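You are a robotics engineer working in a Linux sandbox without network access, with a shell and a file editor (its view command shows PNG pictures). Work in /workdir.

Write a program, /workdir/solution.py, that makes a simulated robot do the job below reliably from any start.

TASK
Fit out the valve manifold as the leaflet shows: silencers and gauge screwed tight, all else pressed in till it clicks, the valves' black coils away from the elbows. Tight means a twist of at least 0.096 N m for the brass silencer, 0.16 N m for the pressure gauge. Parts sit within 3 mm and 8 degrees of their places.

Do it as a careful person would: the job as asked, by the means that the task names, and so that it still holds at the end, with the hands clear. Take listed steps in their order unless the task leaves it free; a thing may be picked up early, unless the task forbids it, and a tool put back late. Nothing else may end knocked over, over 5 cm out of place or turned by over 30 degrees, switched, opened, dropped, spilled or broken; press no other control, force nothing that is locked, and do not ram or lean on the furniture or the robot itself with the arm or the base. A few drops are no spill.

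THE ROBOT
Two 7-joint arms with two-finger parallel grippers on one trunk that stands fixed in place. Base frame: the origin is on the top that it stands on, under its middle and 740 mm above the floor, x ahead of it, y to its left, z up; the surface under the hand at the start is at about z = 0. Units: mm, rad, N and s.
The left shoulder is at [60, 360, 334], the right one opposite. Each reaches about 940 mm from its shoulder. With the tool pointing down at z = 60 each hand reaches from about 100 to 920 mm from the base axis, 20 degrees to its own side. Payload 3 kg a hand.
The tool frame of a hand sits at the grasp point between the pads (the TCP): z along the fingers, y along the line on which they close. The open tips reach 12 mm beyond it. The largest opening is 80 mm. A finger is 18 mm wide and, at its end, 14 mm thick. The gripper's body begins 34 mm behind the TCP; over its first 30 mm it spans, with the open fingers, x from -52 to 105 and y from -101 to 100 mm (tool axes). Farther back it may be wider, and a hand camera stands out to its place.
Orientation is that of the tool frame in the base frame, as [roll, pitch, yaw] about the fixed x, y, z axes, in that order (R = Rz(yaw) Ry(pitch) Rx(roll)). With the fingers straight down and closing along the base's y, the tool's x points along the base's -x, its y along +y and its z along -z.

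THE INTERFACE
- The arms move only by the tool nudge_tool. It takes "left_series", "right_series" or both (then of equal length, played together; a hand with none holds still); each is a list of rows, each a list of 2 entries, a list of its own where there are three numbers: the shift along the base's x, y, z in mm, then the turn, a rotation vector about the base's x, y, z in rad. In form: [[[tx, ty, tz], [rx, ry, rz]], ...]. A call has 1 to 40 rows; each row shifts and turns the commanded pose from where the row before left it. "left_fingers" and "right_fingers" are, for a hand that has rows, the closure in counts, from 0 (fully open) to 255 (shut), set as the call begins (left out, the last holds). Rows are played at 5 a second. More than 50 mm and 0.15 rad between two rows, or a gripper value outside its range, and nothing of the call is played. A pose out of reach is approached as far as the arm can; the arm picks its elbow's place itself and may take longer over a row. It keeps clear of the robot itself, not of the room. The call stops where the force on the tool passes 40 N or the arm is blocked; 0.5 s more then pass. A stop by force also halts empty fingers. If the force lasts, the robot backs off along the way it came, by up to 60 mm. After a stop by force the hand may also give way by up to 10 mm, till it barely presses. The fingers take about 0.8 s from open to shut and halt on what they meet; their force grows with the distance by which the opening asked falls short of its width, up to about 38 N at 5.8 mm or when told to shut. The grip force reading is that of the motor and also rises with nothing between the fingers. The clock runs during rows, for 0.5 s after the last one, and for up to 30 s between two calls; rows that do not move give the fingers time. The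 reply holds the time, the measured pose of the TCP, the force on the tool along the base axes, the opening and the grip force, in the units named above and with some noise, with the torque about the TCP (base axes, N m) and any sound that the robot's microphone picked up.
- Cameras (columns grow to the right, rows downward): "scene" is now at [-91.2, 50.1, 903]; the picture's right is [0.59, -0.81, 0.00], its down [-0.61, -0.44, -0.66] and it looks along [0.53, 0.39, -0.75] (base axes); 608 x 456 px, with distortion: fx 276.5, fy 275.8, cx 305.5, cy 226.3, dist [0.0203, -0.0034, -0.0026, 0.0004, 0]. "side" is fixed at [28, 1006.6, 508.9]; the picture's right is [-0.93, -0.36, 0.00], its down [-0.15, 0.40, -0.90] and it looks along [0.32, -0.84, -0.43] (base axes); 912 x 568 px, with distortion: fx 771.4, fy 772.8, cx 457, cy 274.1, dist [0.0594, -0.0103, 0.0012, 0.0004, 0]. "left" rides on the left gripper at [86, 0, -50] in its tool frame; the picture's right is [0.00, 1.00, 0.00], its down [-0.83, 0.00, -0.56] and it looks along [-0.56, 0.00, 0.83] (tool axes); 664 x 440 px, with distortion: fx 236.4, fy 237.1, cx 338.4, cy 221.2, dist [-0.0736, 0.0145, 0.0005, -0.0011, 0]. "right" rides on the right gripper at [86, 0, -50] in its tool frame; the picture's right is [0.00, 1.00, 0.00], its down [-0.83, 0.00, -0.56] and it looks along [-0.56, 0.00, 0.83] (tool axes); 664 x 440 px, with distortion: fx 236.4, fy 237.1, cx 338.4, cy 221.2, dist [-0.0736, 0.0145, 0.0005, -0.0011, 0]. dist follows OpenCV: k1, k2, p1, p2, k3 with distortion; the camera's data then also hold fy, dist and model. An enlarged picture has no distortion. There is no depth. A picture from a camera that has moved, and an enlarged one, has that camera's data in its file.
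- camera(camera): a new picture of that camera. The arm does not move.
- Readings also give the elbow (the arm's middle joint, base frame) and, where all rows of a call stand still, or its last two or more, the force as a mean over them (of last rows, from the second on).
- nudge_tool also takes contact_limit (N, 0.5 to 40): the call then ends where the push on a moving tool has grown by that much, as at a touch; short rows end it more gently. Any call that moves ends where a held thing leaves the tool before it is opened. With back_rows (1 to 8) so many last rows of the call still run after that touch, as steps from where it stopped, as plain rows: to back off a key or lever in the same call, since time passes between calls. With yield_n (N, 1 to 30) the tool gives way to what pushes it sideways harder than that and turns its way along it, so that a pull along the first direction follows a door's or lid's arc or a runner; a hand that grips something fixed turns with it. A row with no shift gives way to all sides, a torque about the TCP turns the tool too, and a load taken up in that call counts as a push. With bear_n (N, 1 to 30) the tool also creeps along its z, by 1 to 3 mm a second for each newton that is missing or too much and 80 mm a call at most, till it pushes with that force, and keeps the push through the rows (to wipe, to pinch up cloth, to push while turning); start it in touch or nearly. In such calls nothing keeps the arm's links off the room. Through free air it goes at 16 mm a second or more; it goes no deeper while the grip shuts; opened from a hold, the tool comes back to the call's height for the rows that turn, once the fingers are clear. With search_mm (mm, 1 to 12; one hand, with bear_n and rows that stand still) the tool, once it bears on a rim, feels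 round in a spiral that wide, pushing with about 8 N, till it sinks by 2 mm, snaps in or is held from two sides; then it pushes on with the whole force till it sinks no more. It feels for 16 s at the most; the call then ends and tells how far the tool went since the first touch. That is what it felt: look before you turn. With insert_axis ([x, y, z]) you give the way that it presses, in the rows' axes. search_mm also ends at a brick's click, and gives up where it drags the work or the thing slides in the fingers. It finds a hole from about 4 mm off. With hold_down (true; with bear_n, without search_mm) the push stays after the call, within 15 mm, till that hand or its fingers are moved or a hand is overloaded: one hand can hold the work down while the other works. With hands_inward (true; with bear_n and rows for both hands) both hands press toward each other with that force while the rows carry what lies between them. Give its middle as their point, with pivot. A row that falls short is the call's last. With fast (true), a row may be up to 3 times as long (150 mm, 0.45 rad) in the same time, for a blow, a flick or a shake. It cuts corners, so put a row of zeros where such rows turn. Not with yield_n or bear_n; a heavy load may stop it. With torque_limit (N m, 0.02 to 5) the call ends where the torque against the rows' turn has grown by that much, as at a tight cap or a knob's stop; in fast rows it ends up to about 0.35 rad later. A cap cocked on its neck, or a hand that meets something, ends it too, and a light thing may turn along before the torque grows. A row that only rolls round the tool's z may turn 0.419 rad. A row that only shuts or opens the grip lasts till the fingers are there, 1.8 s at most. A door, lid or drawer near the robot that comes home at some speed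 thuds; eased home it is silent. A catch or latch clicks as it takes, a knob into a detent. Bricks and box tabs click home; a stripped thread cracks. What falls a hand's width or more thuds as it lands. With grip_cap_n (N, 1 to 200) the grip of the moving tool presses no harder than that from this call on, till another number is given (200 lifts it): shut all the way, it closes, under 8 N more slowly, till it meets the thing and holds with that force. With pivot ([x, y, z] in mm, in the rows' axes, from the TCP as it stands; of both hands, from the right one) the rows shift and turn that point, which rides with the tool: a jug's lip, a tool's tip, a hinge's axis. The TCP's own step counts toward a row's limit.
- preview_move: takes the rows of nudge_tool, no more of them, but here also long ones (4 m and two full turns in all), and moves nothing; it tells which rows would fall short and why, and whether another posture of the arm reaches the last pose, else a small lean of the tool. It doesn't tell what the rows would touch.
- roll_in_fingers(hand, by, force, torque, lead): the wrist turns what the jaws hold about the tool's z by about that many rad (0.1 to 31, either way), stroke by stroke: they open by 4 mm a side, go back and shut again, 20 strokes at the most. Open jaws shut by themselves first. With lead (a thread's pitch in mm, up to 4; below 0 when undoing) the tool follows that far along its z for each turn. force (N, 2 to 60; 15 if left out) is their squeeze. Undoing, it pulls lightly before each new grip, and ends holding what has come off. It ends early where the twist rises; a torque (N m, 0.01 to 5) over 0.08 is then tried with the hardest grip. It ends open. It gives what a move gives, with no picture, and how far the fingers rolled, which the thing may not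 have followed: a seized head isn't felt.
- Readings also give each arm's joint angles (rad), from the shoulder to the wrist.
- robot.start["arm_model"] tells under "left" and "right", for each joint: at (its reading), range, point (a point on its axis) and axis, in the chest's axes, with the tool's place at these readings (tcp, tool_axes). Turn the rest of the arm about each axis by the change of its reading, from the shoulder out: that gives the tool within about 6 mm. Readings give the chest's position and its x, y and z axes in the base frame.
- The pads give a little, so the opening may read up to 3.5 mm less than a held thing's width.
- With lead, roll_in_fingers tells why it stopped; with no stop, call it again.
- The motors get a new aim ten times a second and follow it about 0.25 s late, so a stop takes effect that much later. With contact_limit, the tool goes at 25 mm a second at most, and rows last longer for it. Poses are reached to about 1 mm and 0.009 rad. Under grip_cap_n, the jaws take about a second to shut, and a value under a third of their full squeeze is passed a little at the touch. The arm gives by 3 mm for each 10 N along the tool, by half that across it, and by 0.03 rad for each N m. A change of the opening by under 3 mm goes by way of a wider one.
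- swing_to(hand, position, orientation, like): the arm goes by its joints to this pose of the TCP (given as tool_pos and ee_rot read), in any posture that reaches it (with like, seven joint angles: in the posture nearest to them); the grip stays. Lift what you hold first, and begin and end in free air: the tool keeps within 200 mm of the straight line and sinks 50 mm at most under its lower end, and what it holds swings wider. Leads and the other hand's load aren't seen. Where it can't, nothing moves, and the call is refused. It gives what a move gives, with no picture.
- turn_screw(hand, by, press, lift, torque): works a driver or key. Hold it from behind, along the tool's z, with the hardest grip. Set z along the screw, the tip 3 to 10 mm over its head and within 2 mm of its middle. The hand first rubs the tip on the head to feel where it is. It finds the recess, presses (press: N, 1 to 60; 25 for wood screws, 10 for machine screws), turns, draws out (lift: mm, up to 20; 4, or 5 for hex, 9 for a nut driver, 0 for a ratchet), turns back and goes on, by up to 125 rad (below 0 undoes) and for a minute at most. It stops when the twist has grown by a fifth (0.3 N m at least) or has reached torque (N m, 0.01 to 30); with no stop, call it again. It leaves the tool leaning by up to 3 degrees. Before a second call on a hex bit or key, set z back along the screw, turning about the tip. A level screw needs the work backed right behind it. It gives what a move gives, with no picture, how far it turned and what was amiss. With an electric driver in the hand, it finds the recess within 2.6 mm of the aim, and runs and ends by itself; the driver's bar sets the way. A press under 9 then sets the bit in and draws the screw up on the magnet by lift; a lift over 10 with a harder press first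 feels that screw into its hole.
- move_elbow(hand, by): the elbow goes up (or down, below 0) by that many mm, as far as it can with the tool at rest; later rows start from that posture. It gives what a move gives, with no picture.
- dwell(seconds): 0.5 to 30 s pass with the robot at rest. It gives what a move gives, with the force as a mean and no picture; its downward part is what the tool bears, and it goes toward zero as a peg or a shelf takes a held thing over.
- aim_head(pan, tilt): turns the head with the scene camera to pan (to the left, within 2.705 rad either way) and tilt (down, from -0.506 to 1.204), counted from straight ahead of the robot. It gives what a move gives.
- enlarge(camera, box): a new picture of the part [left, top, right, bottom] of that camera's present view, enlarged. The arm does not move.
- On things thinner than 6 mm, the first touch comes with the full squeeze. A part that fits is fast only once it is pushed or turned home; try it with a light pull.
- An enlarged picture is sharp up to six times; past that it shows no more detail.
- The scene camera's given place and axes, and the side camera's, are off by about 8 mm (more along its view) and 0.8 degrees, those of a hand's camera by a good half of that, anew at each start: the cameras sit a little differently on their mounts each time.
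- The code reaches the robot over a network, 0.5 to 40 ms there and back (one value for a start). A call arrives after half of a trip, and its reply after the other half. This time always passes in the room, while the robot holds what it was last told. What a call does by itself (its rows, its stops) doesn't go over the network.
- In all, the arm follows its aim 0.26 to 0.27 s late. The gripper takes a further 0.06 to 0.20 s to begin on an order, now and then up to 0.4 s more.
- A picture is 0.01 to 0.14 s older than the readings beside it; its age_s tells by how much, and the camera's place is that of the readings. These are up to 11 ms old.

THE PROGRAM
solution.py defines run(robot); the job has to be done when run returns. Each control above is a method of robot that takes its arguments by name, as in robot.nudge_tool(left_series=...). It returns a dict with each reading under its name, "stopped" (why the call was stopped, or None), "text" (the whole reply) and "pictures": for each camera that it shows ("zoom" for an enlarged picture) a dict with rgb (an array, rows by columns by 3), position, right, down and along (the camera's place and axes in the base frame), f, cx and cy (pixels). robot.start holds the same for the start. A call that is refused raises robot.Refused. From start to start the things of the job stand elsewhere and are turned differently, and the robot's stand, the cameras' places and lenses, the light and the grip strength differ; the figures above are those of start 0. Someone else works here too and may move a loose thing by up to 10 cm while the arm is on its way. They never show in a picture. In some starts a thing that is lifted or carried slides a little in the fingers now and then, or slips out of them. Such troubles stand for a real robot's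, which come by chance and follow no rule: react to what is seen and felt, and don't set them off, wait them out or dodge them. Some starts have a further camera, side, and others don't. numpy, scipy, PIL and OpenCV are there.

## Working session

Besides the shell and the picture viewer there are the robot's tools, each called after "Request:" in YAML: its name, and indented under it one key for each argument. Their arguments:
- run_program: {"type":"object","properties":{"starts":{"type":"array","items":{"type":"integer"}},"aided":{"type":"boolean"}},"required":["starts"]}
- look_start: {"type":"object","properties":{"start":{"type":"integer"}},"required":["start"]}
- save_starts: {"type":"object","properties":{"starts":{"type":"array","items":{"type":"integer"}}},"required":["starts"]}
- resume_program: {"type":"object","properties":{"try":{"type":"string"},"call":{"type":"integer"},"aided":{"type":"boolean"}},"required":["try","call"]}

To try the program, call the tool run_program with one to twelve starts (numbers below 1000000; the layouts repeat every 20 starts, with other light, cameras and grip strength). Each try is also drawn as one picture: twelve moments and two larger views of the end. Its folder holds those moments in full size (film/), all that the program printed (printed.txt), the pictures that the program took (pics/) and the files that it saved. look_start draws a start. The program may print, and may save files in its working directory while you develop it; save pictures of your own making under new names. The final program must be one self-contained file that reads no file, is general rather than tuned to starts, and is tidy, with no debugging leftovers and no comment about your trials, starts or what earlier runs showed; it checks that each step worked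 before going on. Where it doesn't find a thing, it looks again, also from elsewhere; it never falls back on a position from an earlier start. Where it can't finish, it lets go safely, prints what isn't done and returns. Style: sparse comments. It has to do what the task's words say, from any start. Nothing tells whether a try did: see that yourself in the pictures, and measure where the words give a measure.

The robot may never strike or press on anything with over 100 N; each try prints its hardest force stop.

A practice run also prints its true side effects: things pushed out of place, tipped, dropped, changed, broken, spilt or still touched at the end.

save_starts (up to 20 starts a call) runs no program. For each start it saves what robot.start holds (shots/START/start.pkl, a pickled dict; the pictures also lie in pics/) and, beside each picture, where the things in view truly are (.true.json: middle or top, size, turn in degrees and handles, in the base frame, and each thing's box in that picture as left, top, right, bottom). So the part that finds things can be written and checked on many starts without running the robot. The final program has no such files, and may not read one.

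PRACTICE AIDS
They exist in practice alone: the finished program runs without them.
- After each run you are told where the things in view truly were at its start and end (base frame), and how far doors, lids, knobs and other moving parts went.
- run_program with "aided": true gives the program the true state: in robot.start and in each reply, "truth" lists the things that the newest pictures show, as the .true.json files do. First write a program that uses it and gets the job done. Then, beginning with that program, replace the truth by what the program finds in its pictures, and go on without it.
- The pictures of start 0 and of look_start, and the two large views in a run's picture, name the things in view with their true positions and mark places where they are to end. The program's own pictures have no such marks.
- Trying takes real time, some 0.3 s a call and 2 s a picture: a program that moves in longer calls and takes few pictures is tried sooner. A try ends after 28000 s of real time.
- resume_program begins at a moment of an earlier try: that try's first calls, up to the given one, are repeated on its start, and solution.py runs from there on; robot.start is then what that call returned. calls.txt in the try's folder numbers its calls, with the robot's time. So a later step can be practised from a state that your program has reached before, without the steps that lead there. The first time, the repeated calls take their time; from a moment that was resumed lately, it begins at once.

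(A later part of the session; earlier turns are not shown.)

```bash
cd /workdir; cat src/c_rig.py src/d0_things.py
```

```text
class View:
    """An enlarged picture of a hand camera."""

    def __init__(self, picture, hand, tool, opening, mounts):
        self.rgb, self.hand, self.tool, self.opening = picture["rgb"], hand, tool, opening
        self.f, self.centre = picture["f"], np.array([picture["cx"], picture["cy"]])
        self.size = np.array(self.rgb.shape[1::-1])
        self.mounts = mounts

    @property
    def pose(self):
        return self.tool @ self.mounts[self.hand]

    def smooth(self):
        return cv2.GaussianBlur(self.rgb.astype(np.float32), (0, 0), 0.8)

    def scale(self, point):
        """Pixels to the millimetre at a point."""
        return self.f / max((point - self.pose[:3, 3]) @ self.pose[:3, 2], 1)

    def project(self, points, T=None):
        T = self.pose if T is None else T
        local = (points - T[:3, 3]) @ T[:3, :3]
        return local[..., :2] / np.maximum(local[..., 2:], 1) * self.f + self.centre

    def rays(self, pixels, T=None):
        T = self.pose if T is None else T
        flat = (pixels - self.centre) / self.f
        return flat @ T[:3, :2].T + T[:3, 2]

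    def on_plane(self, pixels, z, T=None):
        T = self.pose if T is None else T
        rays = self.rays(pixels, T)
        return T[:3, 3] + rays * (z - T[2, 3]) / np.minimum(rays[..., 2:], -1e-3)

    def shows(self, pixels, border=0):
        return ((pixels >= border) & (pixels <= self.size - 1 - border)).all(-1)


class Rig:
    """The robot with its readings, its pictures and its ways round what stands on the bench."""

    MAST = np.linspace([20, 0, 0], [-100, 0, 900], 12)

    def __init__(self, robot):
        self.robot, self.state = robot, robot.start
        chest = np.array(robot.start["chest position"])
        self.arms = {h: Arm(robot.start["arm_model"][h], chest) for h in HANDS}
        self.mounts = {h: CAMERA for h in HANDS}
        self.loads = {h: np.zeros((0, 3)) for h in HANDS}
        self.aims = {h: self.tool(h) for h in HANDS}
        self.furniture, self.floor, self.side_limit = None, None, -505

    def call(self, name, **arguments):
        try:
            reply = getattr(self.robot, name)(**arguments)
        except self.robot.Refused as refusal:
            raise Trouble(f"{name} was refused: {refusal}") from refusal
        TRUTH[0] = reply.get("truth")  # DEV
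        if "left_tool_pos" in reply:
            self.state = reply
        return reply

    def tool(self, hand):
        return pose(self.state[hand + "_tool_pos"],
                    Rotation.from_euler("xyz", self.state[hand + "_ee_rot"]).as_matrix())

    def joints(self, hand):
        return np.array(self.state[hand + "_joint angles"])

    def opening(self, hand):
        return self.state[hand + "_opening"]

    def force(self, hand):
        return np.array(self.state[hand + "_contact_force"])

    # ---- room for the arms

    def clearance(self, hand, q, other_q=None, at_work=False, hands_meet=False):
        """Free millimetres round the arm, beyond the margins, for each of the postures q.

        The things near a hand that is at work, and a hand that it meets, are checked more finely elsewhere.
        """
        arm = self.arms[hand]
        centres, tools = arm.body(q)
        points = apply(tools, np.vstack([hand_skin(round(self.opening(hand)), 20), self.loads[hand]]))
        balls, radii = centres[:, LINK >= 2], RADIUS[LINK >= 2]
        other_q = self.joints(OTHER[hand]) if other_q is None else other_q
        others, other_tool = (a[0] for a in self.arms[OTHER[hand]].body(other_q[None]))
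        others, other_radii = np.vstack([others, self.MAST]), np.r_[RADIUS, np.full(len(self.MAST), 70)]
        other_hand = np.vstack([PALM, fingers(self.opening(OTHER[hand])), [[[-35, -35, -20], [35, 35, 45]]]])
        local = inverse(other_tool)
        gaps = [arm.self_clearance(centres, tools) - 24,
                (balls[..., 2] - radii).min(1) - 75,
                (balls[..., 1] - radii).min(1) - self.side_limit,
                (self.furniture.query(balls, distance_upper_bound=150)[0] - radii).min(1) - 15,
                (distances(balls, others) - radii[:, None] - other_radii).min((1, 2)) - 22,
                (distances(points, others) - other_radii).min((1, 2)) - 26,
                (box_distance(apply(local, balls)[:, :, None], other_hand) - radii).min(1) - 26]
        if not at_work:
            gaps.append(self.floor.headroom(points) - 10)
        if not hands_meet:
            gaps.append(box_distance(apply(local, points), other_hand) - 15)
        return np.min(gaps, 0)

    def route(self, hand, goal):
        """Postures that lead to the goal through free air."""
        arm, start = self.arms[hand], self.joints(hand)
        ends = np.minimum(self.clearance(hand, np.array([start, goal])) - 2, 0)

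        def passable(a, b):
            q = np.linspace(a, b, int(np.abs(b - a).max() / 0.035) + 3)
            away = np.abs(q[:, None] - [start, goal]).max(2)
            need = np.minimum(ends + 150 * away, 8).min(1)
            return all((self.clearance(hand, q[k::4]) >= need[k::4]).all() for k in (2, 0, 1, 3)
                       if len(q) > k)

        if passable(start, goal):
            return [goal]
        lifts = [(q, up * Z + out * unit((arm.tcp(q)[0, :3, 3] - arm.shoulder) * [1, 1, 0]))
                 for q in (start, goal) for up, out in ((40, 0), (100, 0), (200, 0), (20, 70), (80, 120))]
        q = arm.follow(np.array([shifted(arm.tcp(q)[0], by) for q, by in lifts]), np.array([q for q, _ in lifts]))
        q = np.vstack([start, q[np.isfinite(q[:, 0])]])
        nodes, known = np.vstack([start, goal, q[self.clearance(hand, q) > 5]]), {}
        for spread in (0.2, 0.35, 0.5, 0.7):
            q = start + RNG.random((60, 1)) * (goal - start) + RNG.normal(0, spread, (60, 7))
            q[:, 1] -= RNG.random(60) * 0.4
            q = np.clip(q, arm.low + 0.22, arm.high - 0.22)
            nodes = np.vstack([nodes, q[self.clearance(hand, q) > 20][:25]])
            cost = np.linalg.norm(nodes[:, None] - nodes, axis=2) + 0.4
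            for _ in range(60):
                for (i, j), free in known.items():
                    cost[i, j] = cost[j, i] = cost[i, j] if free else 0
                before = dijkstra(cost, indices=1, return_predecessors=True)[1]
                if before[0] < 0:
                    break
                path = [0]
                while path[-1] != 1:
                    path.append(before[path[-1]])
                for edge in zip(path, path[1:]):
                    if edge not in known:
                        known[edge] = passable(*nodes[list(edge)])
                    if not known[edge]:
                        break
                else:
                    return list(nodes[path[1:]])
        raise Trouble("no free way for the arm")

    def travel(self, hand, goal, T=None):
        """Brings the arm to the posture goal, whose tool pose is T."""
        low = 10 - self.floor.headroom(apply(self.tool(hand), np.vstack([
            hand_skin(round(self.opening(hand)), 20), self.loads[hand]])))
        if low > 5:
            self.nudge(hand, min(low, 90) * Z)
        for q in self.route(hand, goal):
            aim = T if T is not None and np.allclose(q, goal) else self.arms[hand].tcp(q)[0]
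            reply = self.call("swing_to", hand=hand, position=aim[:3, 3].tolist(), like=q.tolist(),
                              orientation=Rotation.from_matrix(aim[:3, :3]).as_euler("xyz").tolist())
            self.aims[hand] = self.tool(hand) if reply["stopped"] else aim
            dev = self.joints(hand) - q  # DEV
            if np.abs(dev).max() > 0.15: print("  swing dev", hand, q.round(2), dev.round(2))  # DEV
            if reply["stopped"]:
                raise Trouble(reply["stopped"])

    def choose(self, hand, poses, costs=0, margin=5, **options):
        """The handiest free posture for one of the tool poses: its index and joint angles."""
        arm = self.arms[hand]
        index, q = arm.postures(poses)
        if len(q):
            cost = (arm.awkwardness(q) + 0.35 * np.linalg.norm(q - self.joints(hand), axis=1)
                    + np.broadcast_to(costs, len(poses))[index])
            order = np.argsort(cost)
            for batch in np.array_split(order, len(order) // 24 + 1):
                free = batch[self.clearance(hand, q[batch], **options) > margin]
                if len(free):
                    return index[free[0]], q[free[0]]
        raise Trouble("no free posture")

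    # ---- short straight moves

    def move(self, hand, T, speed=30, rest=0, **options):
        """Takes the tool straight to T at speed mm a row, and then rests for some rows."""
        step = difference(self.aims[hand], T)
        n = int(np.ceil(max(np.linalg.norm(step[:3]) / speed, np.linalg.norm(step[3:]) / 0.12, 1e-6)))
        n = min(n, 40 - rest)
        rows = [(step / n).reshape(2, 3).tolist()] * n + [[[0, 0, 0], [0, 0, 0]]] * rest
        reply = self.call("nudge_tool", **{hand + "_series": rows}, **options)
        short = any("out of reach" in key for key in reply)
        self.aims[hand] = self.tool(hand) if reply["stopped"] or short else T
        return reply

    def nudge(self, hand, by, **options):
        return self.move(hand, shifted(self.aims[hand], by), **options)

    # ---- pictures

    def picture(self, hand, point, width):
        """An enlarged picture that is about width mm wide round a point."""
        lens = self.robot.start["pictures"][hand]
        size = np.array(lens["rgb"].shape[1::-1])
        local = apply(inverse(self.tool(hand) @ self.mounts[hand]), np.array([point], float))[0]
        flat = local[:2] / local[2]
        r2 = flat @ flat
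        middle = flat * (1 + lens["dist"][0] * r2 + lens["dist"][1] * r2 ** 2) * lens["f"]
        half = size / 2 * np.clip(width * lens["f"] / local[2] / size[0], 1 / 6, 1)
        middle = np.clip(middle + [lens["cx"], lens["cy"]], half, size - half)
        return self.enlarge(hand, np.r_[middle - half, middle + half])

    def enlarge(self, hand, box):
        box = np.round(box).astype(int).tolist()
        zoom = self.call("enlarge", camera=hand, box=box)["pictures"]["zoom"]
        view = View(zoom, hand, self.tool(hand), self.opening(hand), self.mounts)
        keep(view, TAG[0], q=[self.joints(h) for h in HANDS], time=self.state["time"], truth=TRUTH[0])  # DEV
        return view

    def look(self, hand, point, eyes, width, costs=0, askew=0):
        """A picture of a point from one of the eyes; askew puts the point that far off the camera's axis."""
        turns = np.array([pointing_down(yaw) @ turn(Y, pitch) @ turn(X, roll)
                          for yaw in range(0, 360, 30) for pitch in (-25, 0, 25) for roll in (-25, 0, 25)])
        costs = np.repeat(np.broadcast_to(costs, len(eyes)), len(turns))
        eyes, turns = np.repeat(eyes, len(turns), 0), np.tile(turns, (len(eyes), 1, 1))
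        sight = ((point - eyes)[:, None] @ turns @ CAMERA[:3, :3])[:, 0]
        across, below = np.degrees(np.arctan2(sight[:, :2].T, sight[:, 2]))
        good = (np.abs(across - askew) < 20) & (below > -26) & (below < 3)
        poses = pose(eyes - turns @ CAMERA[:3, 3], turns)[good]
        i, q = self.choose(hand, poses, (costs + 1.5 * (1 + turns[:, 2, 2]) + np.abs(across - askew) / 60)[good], 10)
        self.travel(hand, q, poses[i])
        return self.picture(hand, point, width)

    def sweep(self, hand, eye, region):
        """Up to four pictures of a region of the bench from about the eye."""
        tried = list(itertools.product((0, 60, 120), (0, 180, 30, -30, 90, -90), (30, 15)))
        turns = np.array([pointing_down(yaw) @ turn(Y, pitch) for _, yaw, pitch in tried])
        poses = pose(eye + np.outer([out for out, _, _ in tried], X) - turns @ CAMERA[:3, 3], turns)
        costs = [out / 25 + 3 * abs(np.sin(np.radians(yaw))) + (pitch < 30) for out, yaw, pitch in tried]
        i, q = self.choose(hand, poses, costs, 10)
        self.travel(hand, q, poses[i])
        lens = self.robot.start["pictures"][hand]
        whole, views = View(lens, hand, self.tool(hand), 0, self.mounts), []
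        for corner in itertools.product((0.14, 0.49), (0.02, 0.36)):
            covered = whole.on_plane((corner + RNG.random((200, 2)) * 0.37) * whole.size, 0)
            if ((covered > region[0]) & (covered < region[1]))[:, :2].all(1).mean() > 0.2:
                views.append(self.enlarge(hand, np.r_[corner, np.add(corner, 0.37)] * np.tile(whole.size, 2)))
        return views

    def park(self, hand):
        """Takes an arm up and out of the other's way."""
        spot = [420, -280 if hand == "right" else 640, 400]
        if np.linalg.norm(self.tool(hand)[:3, 3] - spot) > 30:
            poses = np.array([pose(spot, pointing_down(yaw)) for yaw in (0, 45, -45)])
            i, q = self.choose(hand, poses)
            self.travel(hand, q, poses[i])


# ---------------------------------------------------------------- the things of the job

PLATE_HEIGHT = 26.0
STATIONS = (63, 27, -9, -45)
HOLES = np.array([[x, y, 0] for y in STATIONS for x in (-34, -1, 29)]
                 + [[-26, 109, 0], [26, 109, 0], [0, -103, 0]], float)
BORES = np.array([4.2, 4.7, 3.2] * 4 + [5.1, 5.1, 6.7])
CHAMFER = [1.0, 1.2]


WAYS = np.array([direction(137.5 * i, np.degrees(np.arccos(1 - (i + 0.5) / 80))) for i in range(160)])

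# Ranges of hue, of chroma and of lightness against the bench.
COLOURS = {"bench": (118, 170, 0.135, 0.34, -9, 9), "blue": (100, 140, 0.38, 9, -9, 9),
           "green": (185, 240, 0.3, 9, -9, 9), "brass": (276, 302, 0.3, 9, -9, 9),
           "orange": (299, 338, 0.5, 9, -9, 9), "red": (343, 376, 0.5, 9, -9, 9),
           "black": (0, 440, -1, 0.16, -9, -0.35), "dark": (0, 440, -1, 0.11, -9, -0.05),
           "grey": (0, 440, -1, 0.125, -1.1, 0.75), "metal": (0, 440, -1, 0.125, -1.1, 9),
           "cream": (0, 440, -1, 0.125, -0.7, 9), "paper": (0, 440, -1, 0.15, -0.5, 9),
           "robot": (0, 440, -1, 9, -9, 9)}


def ring(radius, z, n=24):
    angles = np.arange(n) * 2 * np.pi / n
    return np.c_[radius * np.cos(angles), radius * np.sin(angles), np.full(n, float(z))]


def rod(radius, low, high, bevels=(0, 0), n=24):
    return np.unique(np.vstack([ring(radius - bevels[0], low, n), ring(radius, low + bevels[0], n),
                                ring(radius, high - bevels[1], n), ring(radius - bevels[1], high, n)]), axis=0)


def block(low, high, bevel=0.0):
    return np.unique([corner for axis in np.eye(3) for corner in itertools.product(
        *zip(low + bevel * (1 - axis), high - bevel * (1 - axis)))], axis=0)


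class Solid:
    """Convex pieces, each of one material, in the thing's own frame."""

    def __init__(self, *pieces):
        self.materials = np.array([material for material, _ in pieces])
        self.corners = [corners for _, corners in pieces]
        self.planes = [np.unique(ConvexHull(c).equations.round(5), axis=0) for c in self.corners]
        self.hull = np.vstack(self.corners)
        self.low, self.high = self.hull.min(0), self.hull.max(0)
        self.middle, self.radius = (self.low + self.high) / 2, np.linalg.norm(self.high - self.low) / 2

    def depths(self, eyes, rays):
        """How many ray lengths ahead each piece is met."""
        met = []
        for planes in self.planes:
            slope = rays @ planes[:, :3].T + 1e-12
            t = -(eyes @ planes[:, :3].T + planes[:, 3]) / slope
            enter, leave = np.where(slope < 0, t, -np.inf).max(-1), np.where(slope > 0, t, np.inf).min(-1)
            met.append(np.where((enter < leave) & (leave > 0), enter, np.inf))
        return np.array(met)

    def looks(self):
        """Seen from each of the WAYS: points on it and just round it, their colours, which lie round it, their area."""
        cell, count = self.radius / 22, 220
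        grid = np.stack(np.meshgrid(*[np.arange(-25, 26) * cell] * 2), -1)
        colours, looks = np.array([list(COLOURS).index(m) for m in self.materials]), []
        for way in WAYS:
            across = unit(np.cross(way, [0.6, 0.8, 0.01]))
            eyes = self.middle + grid @ [across, np.cross(way, across)] + way * self.radius
            met = self.depths(eyes, -way)
            away, nearest = ndimage.distance_transform_edt(np.isinf(met.min(0)), return_indices=True)
            chosen = np.argwhere(away < 2.3)
            i, j = chosen[np.linspace(0, len(chosen) - 1, count).astype(int)].T
            met = met[:, nearest[0, i, j], nearest[1, i, j]]
            looks.append((eyes[i, j] - met.min(0)[:, None] * way, colours[met.argmin(0)], away[i, j] > 0,
                          len(chosen) * cell ** 2 / count))
        points, colours, outside, areas = (np.array(column) for column in zip(*looks))
        counts = np.bincount(colours.ravel())
        rarity = np.clip(np.sqrt(counts.max() / counts[colours]), 1, 3)
        return points, colours, outside, areas[:, None] * np.where(colours == list(COLOURS).index("metal"), 1, rarity)


def sample(image, pixels):
    flat = pixels.reshape(len(pixels), -1, 2).astype(np.float32)
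    values = cv2.remap(image, flat, None, cv2.INTER_LINEAR, borderMode=cv2.BORDER_REPLICATE)
    return values.reshape(pixels.shape[:-1] + image.shape[2:])


def depths(solid, T, view, pixels):
    camera = inverse(T) @ view.pose
    return solid.depths(camera[:3, 3], view.rays(pixels, camera))


def outline(solid, T, view, spacing):
    """Points on the visible rims of a solid, their outward normals in the picture, and their pieces."""
    points, normals, pieces = [], [], []
    for k, corners in enumerate(solid.corners):
        pixels = view.project(apply(T, corners))
        hull = cv2.convexHull(pixels.astype(np.float32), returnPoints=False)[:, 0]
        hull = np.r_[hull, hull[0]]
        edges = np.diff(pixels[hull], axis=0)
        way = np.r_[0, np.cumsum(np.linalg.norm(edges, axis=1))]
        at = np.arange(spacing / 2, min(way[-1], 1500 * spacing), spacing)
        points.append(np.transpose([np.interp(at, way, c) for c in corners[hull].T]))
        normals.append(unit(edges[np.searchsorted(way, at) - 1])[:, ::-1] * [1, -1])
        pieces.append(np.full(len(at), k))
    points, normals, pieces = np.vstack(points), np.vstack(normals), np.concatenate(pieces)
    pixels = view.project(apply(T, points))
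    both = np.array([pixels - normals, pixels + 1.5 * normals])
    inner, outer = np.moveaxis(depths(solid, T, view, both), 1, 0)
    near = inner[pieces, np.arange(len(pieces))]
    alike = np.isfinite(outer.min(0)) & (solid.materials[outer.argmin(0)] == solid.materials[pieces])
    shown = view.shows(pixels, 4) & np.isfinite(near) & (near <= inner.min(0) + 0.05) & ~alike
    return points[shown], normals[shown], pieces[shown]


def find_edges(view, pixels, normals, reach):
    """Where, along each normal and within about reach pixels, the colour changes, and how surely."""
    steps = np.arange(-2 * reach - 2, 2 * reach + 2.1, 0.5)
    profile = np.log(sample(view.smooth, pixels[:, None] + steps[:, None] * normals[:, None]) + 14)
    light = profile.mean(2, keepdims=True)
    change = np.linalg.norm(np.gradient(profile - 0.72 * light, axis=1), axis=2) * 2
    merit = change * np.exp(-0.5 * (steps / reach) ** 2)
    peak = (change >= np.roll(change, 1, 1)) & (change > np.roll(change, -1, 1))
    k = np.clip((merit * peak).argmax(1), 1, len(steps) - 2)
    a, b, c = (change[np.arange(len(k)), k + i] for i in (-1, 0, 1))
    offsets = steps[k] + np.clip(0.25 * (a - c) / np.minimum(a - 2 * b + c, -1e-6), -0.5, 0.5)
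    return offsets, np.clip((b - 0.008) / 0.03, 0, 1) * (np.abs(offsets) < 2 * reach)
```

```bash
cd /workdir; cat src/da_kinds.py src/db_world.py src/e_cal.py; cat src/f_find.py
```

```text
class Kind(Solid):
    """A sort of part. Its origin lies on its seat, z points up from there and x towards a valve's coil."""

    def __init__(self, name, pieces, repeat=360, torque=0.0):
        super().__init__(*pieces)
        self.name, self.repeat, self.torque = name, repeat, torque
        self.stem = -self.low[2]


def module(name, *body):
    pins = [("metal", rod(4.5, -12, 0, (1, 0))), ("metal", rod(3, -12, 0, (1, 0)) + 30 * X)]
    return Kind(name, list(body) + pins)


def valve(colour):
    return module(colour + " valve", (colour, block([-13, -9, 0], [23, 9, 34], 0.6)),
                  ("black", block([23, -9, 0], [43, 9, 42], 0.8)))


BLUE, ORANGE, GREEN = valve("blue"), valve("orange"), valve("green")
BLANK = module("blanking module", ("cream", block([-13, -9, 0], [43, 9, 18], 0.6)),
               ("black", block([34.5, -9.1, 17], [38.5, 9.1, 18.1])))
SILENCER = Kind("silencer", [("brass", rod(9, 7.5, 37, (0, 1.5))), ("brass", rod(10.4, 0, 7.5, (0.3, 0.3), 6)),
                             ("brass", rod(4.8, -9, 0, (0.7, 0)))], repeat=60, torque=0.096)
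GAUGE = Kind("gauge", [("black", rod(21, 12, 34, (2, 2), 48)), ("brass", rod(9.25, 0, 12, (0.3, 0), 6)),
                       ("brass", rod(6.5, -9, 0, (0.7, 0))), ("paper", rod(18.4, 33, 34.1, n=48))],
             repeat=60, torque=0.16)
ELBOW = Kind("elbow", [("grey", rod(7, 0, 24, (0.3, 2))), ("grey", rod(4, -14, 0, (1, 0))),
                       ("grey", rod(6.1, 0, 13) @ turn(Y, 90) + 16 * Z),
                       ("blue", rod(6.1, 13, 15.5, (0.3, 0.3)) @ turn(Y, 90) + 16 * Z)])
PLUG = Kind("plug", [("red", rod(7, 0, 18)), ("red", rod(8, 18, 22, (0.3, 1))), ("red", rod(4, -12, 0, (1, 0)))],
            repeat=1)
KINDS = (SILENCER, GAUGE, BLUE, ORANGE, BLANK, GREEN, ELBOW, PLUG)

# The leaflet's steps: what goes into which hole.
STEPS = [(SILENCER, 12), (SILENCER, 13), (GAUGE, 14), (BLUE, 1), (ORANGE, 4), (BLANK, 7), (GREEN, 10),
         (ELBOW, 0), (ELBOW, 3), (ELBOW, 9), (PLUG, 6)]

MANIFOLD = Solid(("metal", block([-48, -130, -26], [48, 130, 0], 1)), ("metal", block([-11, -146, -26], [11, 146, -18])))
HOLDER = Solid(("dark", block([-42, -108, 0], [42, 108, 20], 1)))
LEAFLET = Solid(("paper", np.array([[x, y, z] for y in (-210, 210) for x, z in ((0, 0), (193, 0), (193, 265))], float)))


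def slab(low, high, material="robot"):
    return Solid((material, block(low, high)))


PEDESTAL = Solid(("robot", rod(85, 0, 330)))
# The workplace, from the bench under the manifold's middle: the bench's edge, the next table with what
# stands on it, its switch box, and the walls.
WORKPLACE = [slab([-600, 326, -5], [900, 1200, 0]), slab([-600, 343, 0], [228, 1200, 108]),
             slab([-600, 420, 0], [228, 1200, 170]), slab([-600, 343, 0], [-180, 1200, 390]),
             slab([228, 350, 0], [340, 1200, 80]), slab([450, -1200, 0], [900, 1200, 900])]
FIXTURES = [(HOLDER, [155, 125, 0]), (HOLDER, [155, -125, 0]), (LEAFLET, [233, 0, 0]), (LEAFLET, [233, -540, 0])]
REGION = np.array([[-130, -400, 0], [345, 322, 0]])


class Heights:
    """How high things stand over each square millimetre."""

    CORNER, SHAPE = np.array([-100, -700]), (900, 1600)

    def __init__(self, grid=None):
        self.grid = np.zeros(self.SHAPE, np.float32) if grid is None else grid

    def cells(self, points):
        return tuple(np.clip(points[..., k] - self.CORNER[k] + 0.5, 0, self.SHAPE[k] - 1).astype(int) for k in (0, 1))

    def plus(self, things):
        grid = self.grid.copy()
        for solid, T in things:
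            rows, columns = self.cells(apply(T, solid.hull))
            window = np.s_[rows.min():rows.max() + 1, columns.min():columns.max() + 1]
            eyes = np.dstack([*np.mgrid[window] + self.CORNER[:, None, None], np.full(grid[window].shape, 1000)])
            grid[window] = np.maximum(grid[window], 1000 - solid.depths(apply(inverse(T), eyes), -T[2, :3]).min(0))
        return Heights(grid)

    def widened(self, by):
        return Heights(cv2.dilate(self.grid, cv2.getStructuringElement(cv2.MORPH_ELLIPSE, (2 * by + 1,) * 2)))

    def under(self, points):
        return self.grid[self.cells(points)]

    def headroom(self, points):
        """How far the lowest of the points (..., n, 3) is above what stands under it."""
        return (points[..., 2] - self.under(points)).min(-1)

    def surface(self):
        """A search tree of points on the tops and sides of all that is tall."""
        filled = np.arange(70, 900, 10) <= self.widened(5).grid[::10, ::10, None]
        skin = np.argwhere(filled & ~ndimage.binary_erosion(filled, border_value=1))
        return cKDTree(skin * 10 + np.r_[self.CORNER, 70])


# ---------------------------------------------------------------- the manifold and the cameras' mounts

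def hole_spots(view, z):
    """Pixels at the middles of round dark spots on light metal."""
    grey = cv2.GaussianBlur(view.rgb.astype(np.float32).mean(2), (0, 0), 1)
    scale = view.f / np.linalg.norm(view.on_plane(view.size / 2, z) - view.pose[:3, 3])
    around = cv2.morphologyEx(grey, cv2.MORPH_CLOSE, np.ones((int(scale * 20) | 1,) * 2, np.uint8))
    _, _, stats, middles = cv2.connectedComponentsWithStats(
        ((grey < 0.75 * around) & (around > 60)).astype(np.uint8))
    area = stats[:, 4] / scale ** 2
    return middles[(area > 12) & (area < 260) & (stats[:, 4] > 0.55 * stats[:, 2] * stats[:, 3])]


def find_manifold(views):
    """The manifold's rough pose from pictures taken at one place, or None."""
    spots = np.vstack([v.on_plane(hole_spots(v, PLATE_HEIGHT), PLATE_HEIGHT) for v in views]) @ [1, 1j, 0]
    pattern = HOLES[:, :2] @ [1, 1j]
    best, found = 13.5, None
    for i, j in ((0, 11), (2, 9), (1, 14), (10, 12)):
        turns = (spots[:, None] - spots) / (pattern[j] - pattern[i])
        for b, a in np.argwhere(np.abs(np.abs(turns) - 1) < 0.04):
            misses = np.abs(((pattern - pattern[i]) * turns[b, a] + spots[a])[:, None] - spots).min(1)
            score = np.clip(2 - misses / 2, 0, 1).sum()
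            if score > best:
                middle = spots[a] - pattern[i] * turns[b, a]
                best, found = score, pose([middle.real, middle.imag, PLATE_HEIGHT],
                                          turn(Z, np.angle(turns[b, a], deg=True)))
    return found


def rough_holes(view, plate):
    """Rows of hole number and pixel, from the dark spots."""
    pixels = hole_spots(view, plate[2, 3])
    if not len(pixels):
        return np.zeros((0, 3))
    offsets = view.on_plane(pixels, plate[2, 3]) - apply(plate, HOLES)[:, None]
    near = offsets[np.linalg.norm(offsets, axis=2) < 15]
    if not len(near):
        return np.zeros((0, 3))
    shift = near[(np.linalg.norm(near[:, None] - near, axis=2) < 3).sum(1).argmax()]
    hole, spot = np.nonzero(np.linalg.norm(offsets - shift, axis=2) < 3)
    return np.c_[hole, pixels[spot]]


def exact_holes(view, plate):
    """Rows of hole number and pixel, from both rims of each hole's chamfer."""
    grey = np.sqrt(cv2.GaussianBlur(view.rgb.astype(np.float32).mean(2), (0, 0), 0.9))
    slopes = np.dstack([cv2.Sobel(grey, -1, 1, 0), cv2.Sobel(grey, -1, 0, 1)])
    grid = np.stack(np.meshgrid(*[np.linspace(-1, 1, 17)] * 2), -1).reshape(-1, 1, 2)
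    rows = []
    for i, (hole, bore) in enumerate(zip(HOLES, BORES)):
        rims = view.project(apply(plate, hole + np.array([ring(bore + CHAMFER[0], 0, 40),
                                                          ring(bore, -CHAMFER[1], 40)])))
        if not view.shows(rims, 10).all():
            continue
        normals = unit(np.roll(rims, 1, 1) - np.roll(rims, -1, 1))[..., ::-1].reshape(-1, 2) * [1, -1]
        shift = np.zeros(2)
        for reach in (6, 1):
            tried = shift + grid * reach
            across = (sample(slopes, rims.reshape(-1, 2) + tried) * normals).sum(-1)
            shift = tried[np.sqrt(np.abs(across)).sum(1).argmax(), 0]
        rows.append([i, *(view.project(apply(plate, hole[None]))[0] + shift)])
    return np.reshape(rows, (-1, 3))


def calibrate(views, plate, mounts):
    """Corrects the mounts; gives the manifold's pose and what is left of the error in mm."""
    def unpack(x):
        return ({h: stepped(CAMERA, x[6 * i:6 * i + 6]) for i, h in enumerate(HANDS)},
                pose([x[12], x[13], PLATE_HEIGHT], turn(Z, x[14])))

    def misses(x):
        errors, T = unpack(x)
        holes = apply(T, HOLES)
        parts = [(v.on_plane(s[:, 1:], PLATE_HEIGHT, v.tool @ errors[v.hand]) - holes[s[:, 0].astype(int)])[:, :2]
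                 for v, s in zip(views, seen) if len(s) > 5]
        # An error that is common to a whole picture comes from one reading and counts less.
        return np.concatenate([(p - 0.87 * p.mean(0)).ravel() for p in parts]
                              + [x[:12] * np.tile(np.repeat([0.03, 12], 3), 2)])

    x = np.r_[np.zeros(12), plate[:2, 3], np.degrees(rotvec(plate[:3, :3])[2])]
    for find, scatter in ((rough_holes, 0.5), (exact_holes, 0.2), (exact_holes, 0.2)):
        seen = [find(v, plate) for v in views]
        fit = least_squares(misses, x, x_scale="jac", loss="soft_l1", f_scale=scatter)
        x = fit.x
        errors, plate = unpack(x)
        mounts.update(errors)
    return plate, np.percentile(np.abs(fit.fun), 80)


# ---------------------------------------------------------------- finding things by their colours

def tones(view):
    """Red against green, blue against green, and lightness, at half the picture's size."""
    red, green, blue = np.log(view.smooth[::2, ::2] + 6).transpose(2, 0, 1)
    return np.dstack([red - green, blue - green, (red + green + blue) / 3])


def bench_tone(views):
    every = np.vstack([tones(v)[::4, ::4].reshape(-1, 3) for v in views])
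    return np.median(every[np.abs(every[:, 1] - every[:, 0] - 0.32) < 0.19], 0)


def hand_solid(opening):
    return Solid(*[("robot", block(*box)) for box in np.vstack([fingers(opening), PALM[:1]])])


class Sight:
    """How well each pixel fits each colour, and what the known things in a picture already account for."""

    def __init__(self, view, bench, known):
        self.view, self.known = view, []
        a, b, light = (tones(view) - bench + [-0.17, 0.12, 0]).astype(np.float32).transpose(2, 0, 1)
        measures = (np.degrees(np.arctan2(b, a)) - 40) % 360 + 40, np.hypot(a, b), light
        self.fits = np.ones((len(COLOURS),) + a.shape, np.float32)
        for fit, ranges in zip(self.fits, COLOURS.values()):
            for value, low, high, soft in zip(measures, ranges[::2], ranges[1::2], (8, 0.05, 0.4)):
                fit *= np.clip(np.minimum(value - low, high - value) / soft + 0.5, 0, 1)
        self.depth, self.explained = np.full(a.shape, np.inf, np.float32), self.fits[0].copy()
        self.depth[[0, -1]] = self.depth[:, [0, -1]] = 0
        for solid, T in [(hand_solid(view.opening), view.tool)] + list(known):
            self.add(solid, T)

    def cells(self, pixels):
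        return tuple(np.clip(pixels[..., k] / 2 + 0.5, 0, self.depth.shape[1 - k] - 1).astype(int) for k in (1, 0))

    def add(self, solid, T):
        self.known.append((solid, T))
        rows, columns = self.cells(self.view.project(apply(T, solid.hull)))
        i, j = np.mgrid[rows.min():rows.max() + 1, columns.min():columns.max() + 1]
        met = depths(solid, T, self.view, np.dstack([j, i]) * 2)
        front = met.min(0) < self.depth[i, j]
        i, j, met = i[front], j[front], met[:, front]
        colours = np.array([list(COLOURS).index(m) for m in solid.materials])
        self.depth[i, j], self.explained[i, j] = met.min(0), self.fits[colours[met.argmin(0)], i, j]

    def evidence(self, colours, cells=(Ellipsis,)):
        fit = self.fits[(colours,) + cells]
        return fit - np.maximum(self.explained[cells], 0.5 - 0.5 * fit)


def agreement(solid, poses, sights):
    """For each pose, the area that speaks for it less the area against it; and its area in view."""
    points, colours, outside, areas = solid.looks
    total, shown = np.zeros((2, len(poses)))
    for sight in sights:
        camera = inverse(poses) @ sight.view.pose
        way = ((camera[:, :3, 3] - solid.middle) @ WAYS.T).argmax(1)
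        local = (points[way] - camera[:, None, :3, 3]) @ camera[:, :3, :3]
        cells = sight.cells(local[..., :2] * (sight.view.f / np.maximum(local[..., 2:], 1)) + sight.view.centre)
        seen = (local[..., 2] > 1) & (local[..., 2] < sight.depth[cells] + 2)
        value = sight.evidence(colours[way], cells)
        value = np.where(outside[way], -0.6 * np.maximum(value, 0), value)
        total += (value * seen * areas[way]).sum(1)
        shown += ((seen & ~outside[way]) * areas[way]).sum(1)
    return total, shown


def showing(sights, point, radius):
    return [s for s in sights if s.view.shows(s.view.project(point), -radius * s.view.scale(point))]


def climb(solid, poses, sights, spread, rounds=12, tries=20):
    """Each pose wanders towards more agreement, by steps that shrink from spread (3 mm, 3 degrees)."""
    middle = pose(solid.middle)
    poses, rows = poses @ middle, np.arange(len(poses))
    for size in np.geomspace(1, 0.15, rounds):
        steps = RNG.normal(0, size, (len(poses), tries, 6)) * np.r_[spread[:3], np.radians(spread[3:])]
        steps *= RNG.random(steps.shape) < 0.6
        steps[:, 0] = 0
        turns = Rotation.from_rotvec(steps[..., 3:].reshape(-1, 3)).as_matrix().reshape(-1, tries, 3, 3)
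        tried = pose(poses[:, None, :3, 3] + steps[..., :3], turns @ poses[:, None, :3, :3])
        scores = agreement(solid, tried.reshape(-1, 4, 4) @ inverse(middle), sights)[0].reshape(-1, tries)
        poses = tried[rows, scores.argmax(1)]
    order = np.argsort(-scores.max(1))
    return poses[order] @ inverse(middle)


def resting_poses(kind, spot, floor):
    """Ways in which a part may stand or lie with its body about a spot, and the group that each belongs to."""
    rolls = (0, 90, 180, 270) if kind.repeat == 360 else (0,)
    stances = [turn(Y, tilt) for tilt in (0, 180)] + [turn(Y, t) @ turn(Z, r) for t in (60, 90) for r in rolls]
    shifts = np.array([[x, y, 0] for x in (-1, 0, 1) for y in (-1, 0, 1)]) * kind.radius / 4.5
    body = kind.corners[0].mean(0)
    poses, groups = [], []
    for k, stance in enumerate(stances):
        lowest = ((kind.hull - body) @ stance.T)[:, 2].min()
        for z in {0, floor, max(floor - kind.stem, 0) * (k == 0)}:
            for yaw in range(0, 360 if k > 1 or kind.repeat == 360 else 1, 20):
                R = turn(Z, yaw) @ stance
                poses.append(pose(np.r_[spot[:2], z - lowest] - R @ body + shifts, R))
                groups += [4 * k + yaw // 90] * len(shifts)
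    return np.concatenate(poses), np.array(groups)


def likely_spots(kind, sights, low, high):
    """Places on the bench where the pictures agree on a patch of a part's colours, the likeliest first."""
    grid = np.stack(np.mgrid[low[0]:high[0]:4, low[1]:high[1]:4, 8:49:10], -1).astype(np.float32)
    main, *others = [list(COLOURS).index(m) for m in dict.fromkeys(kind.materials) if m != "metal"]
    width = np.ptp(kind.corners[0], axis=0).min()
    sums, counts = np.zeros(grid.shape[:3]), np.full(grid.shape[:3], 0.7)
    for sight in sights:
        view = sight.view
        size = view.scale(view.on_plane(view.size / 2, 15)) / 2
        patch = np.maximum(sight.evidence(main), 0)
        patch = cv2.GaussianBlur(patch, (0, 0), size * width / 4) - cv2.blur(patch, (int(size * kind.radius * 2),) * 2)
        if others:
            trim = cv2.blur(np.max([sight.evidence(colour) for colour in others], 0), (2, 2))
            patch *= np.maximum(cv2.dilate(trim, np.ones((int(size * kind.radius * 1.6),) * 2)), 0.35)
        cells = sight.cells(view.project(grid))
        seen = (grid - view.pose[:3, 3]) @ view.pose[:3, 2] < sight.depth[cells]
        sums += patch[cells] * seen
        counts += seen
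    merit = sums / counts
    peaks = np.argwhere((merit == ndimage.maximum_filter(merit, (7, 7, 9))) & (merit > 0.05))
    return [grid[tuple(p)] for p in sorted(peaks, key=lambda p: -merit[tuple(p)])]


def refine(solid, T, sights, reaches=(2, 1.2, 0.7, 0.5), stiffness=(0.3,) * 6, prior=None):
    """Fits a solid's rims to the edges in the pictures; also gives the share of the rims that found one.

    Stiffness holds it to the prior pose, for each mm and each degree along and about that pose's axes.
    """
    prior = T if prior is None else prior
    hold = np.array(stiffness) * np.repeat([1, 180 / np.pi], 3)
    hold = hold[:, None] * np.kron(np.eye(2), prior[:3, :3].T)
    for reach in reaches:
        rows, misses, weights = [np.zeros((0, 6))], [[]], [[]]
        for sight in sights:
            view = sight.view
            scale = view.scale(apply(T, solid.middle[None])[0])
            points, normals, _ = outline(solid, T, view, max(scale * solid.radius / 25, 2.5))
            points = apply(T, points)
            pixels = view.project(points)
            depth = (points - view.pose[:3, 3]) @ view.pose[:3, 2]
            free = np.all([depth < sight.depth[sight.cells(pixels + k * normals)] + 4 for k in (-2, 3)], 0)
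            if free.sum() < 3:
                continue
            points, normals, pixels = points[free], normals[free], pixels[free]
            offsets, sure = find_edges(view, pixels, normals, max(reach * scale, 1.2))
            slopes = np.transpose([((view.project(points + e * 0.01) - pixels) * normals).sum(1) for e in (X, Y, Z)])
            slopes *= 100 / scale
            rows.append(np.c_[slopes, np.cross(points - T[:3, 3], slopes)])
            misses.append(offsets / scale)
            weights.append(sure * min(scale / 3, 1.5))
        rows, misses, weights = np.vstack(rows), np.concatenate(misses), np.concatenate(weights)
        step = np.zeros(6)
        for _ in range(6):
            w = weights / (1 + ((misses - rows @ step) / (0.4 * reach)) ** 2)
            step = np.linalg.solve(rows.T * w @ rows + hold.T @ hold,
                                   rows.T * w @ misses + hold.T @ hold @ difference(T, prior))
        T = stepped(T, step)
    found = (weights > 0.15) & (np.abs(misses - rows @ step) < 0.6)
    return T, found.sum() / (len(found) + 10)


def quality(solid, T, sights):
    total, shown = agreement(solid, T[None], sights)
    return total[0] / (shown[0] + 0.2 * solid.radius ** 2)


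def settle(kind, poses, sights):
    """The best of some rough poses after fitting, and its mark: about 1.5 for the real thing."""
    results, distinct = [], []
    for T in poses:
        if len(distinct) < 3 and all(unlike(kind, T, U) for U in distinct):
            distinct.append(T)
            T, edges = refine(kind, T, sights)
            results.append((T, quality(kind, T, sights) + edges))
    return max(results, key=lambda result: result[1])


def unlike(kind, A, B):
    axes = 0 if kind.repeat == 360 else 2
    return np.abs(A[:3, axes:3] - B[:3, axes:3]).max() > 0.35 or np.linalg.norm(A[:3, 3] - B[:3, 3]) > 6


def search(kind, sights, low, high, floor, count):
    """Up to count parts of a kind between two corners of the bench, as poses with their marks."""
    rough = []
    for spot in likely_spots(kind, sights, low, high)[:3 + 2 * count]:
        near = showing(sights, spot, kind.radius / 2)
        poses, groups = resting_poses(kind, spot, floor(spot))
        scores = agreement(kind, poses, near)[0]
        order = np.argsort(-scores)
        firsts = np.sort(np.unique(groups[order], return_index=True)[1])
        poses = climb(kind, poses[order[firsts[:8]]], near, (3, 3, 3, 8, 8, 10))
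        rough.append((quality(kind, poses[0], near), poses, near))
    rough.sort(key=lambda r: -r[0])
    found = [settle(kind, poses, near) for mark, poses, near in rough[:count + 2] if mark > 0.15]
    kept = []
    for T, mark in sorted(found, key=lambda f: -f[1]):
        if all(np.linalg.norm(apply(T, kind.middle[None]) - apply(U, kind.middle[None])) > 14 for U, _ in kept):
            kept.append((T, mark))
    return kept
```

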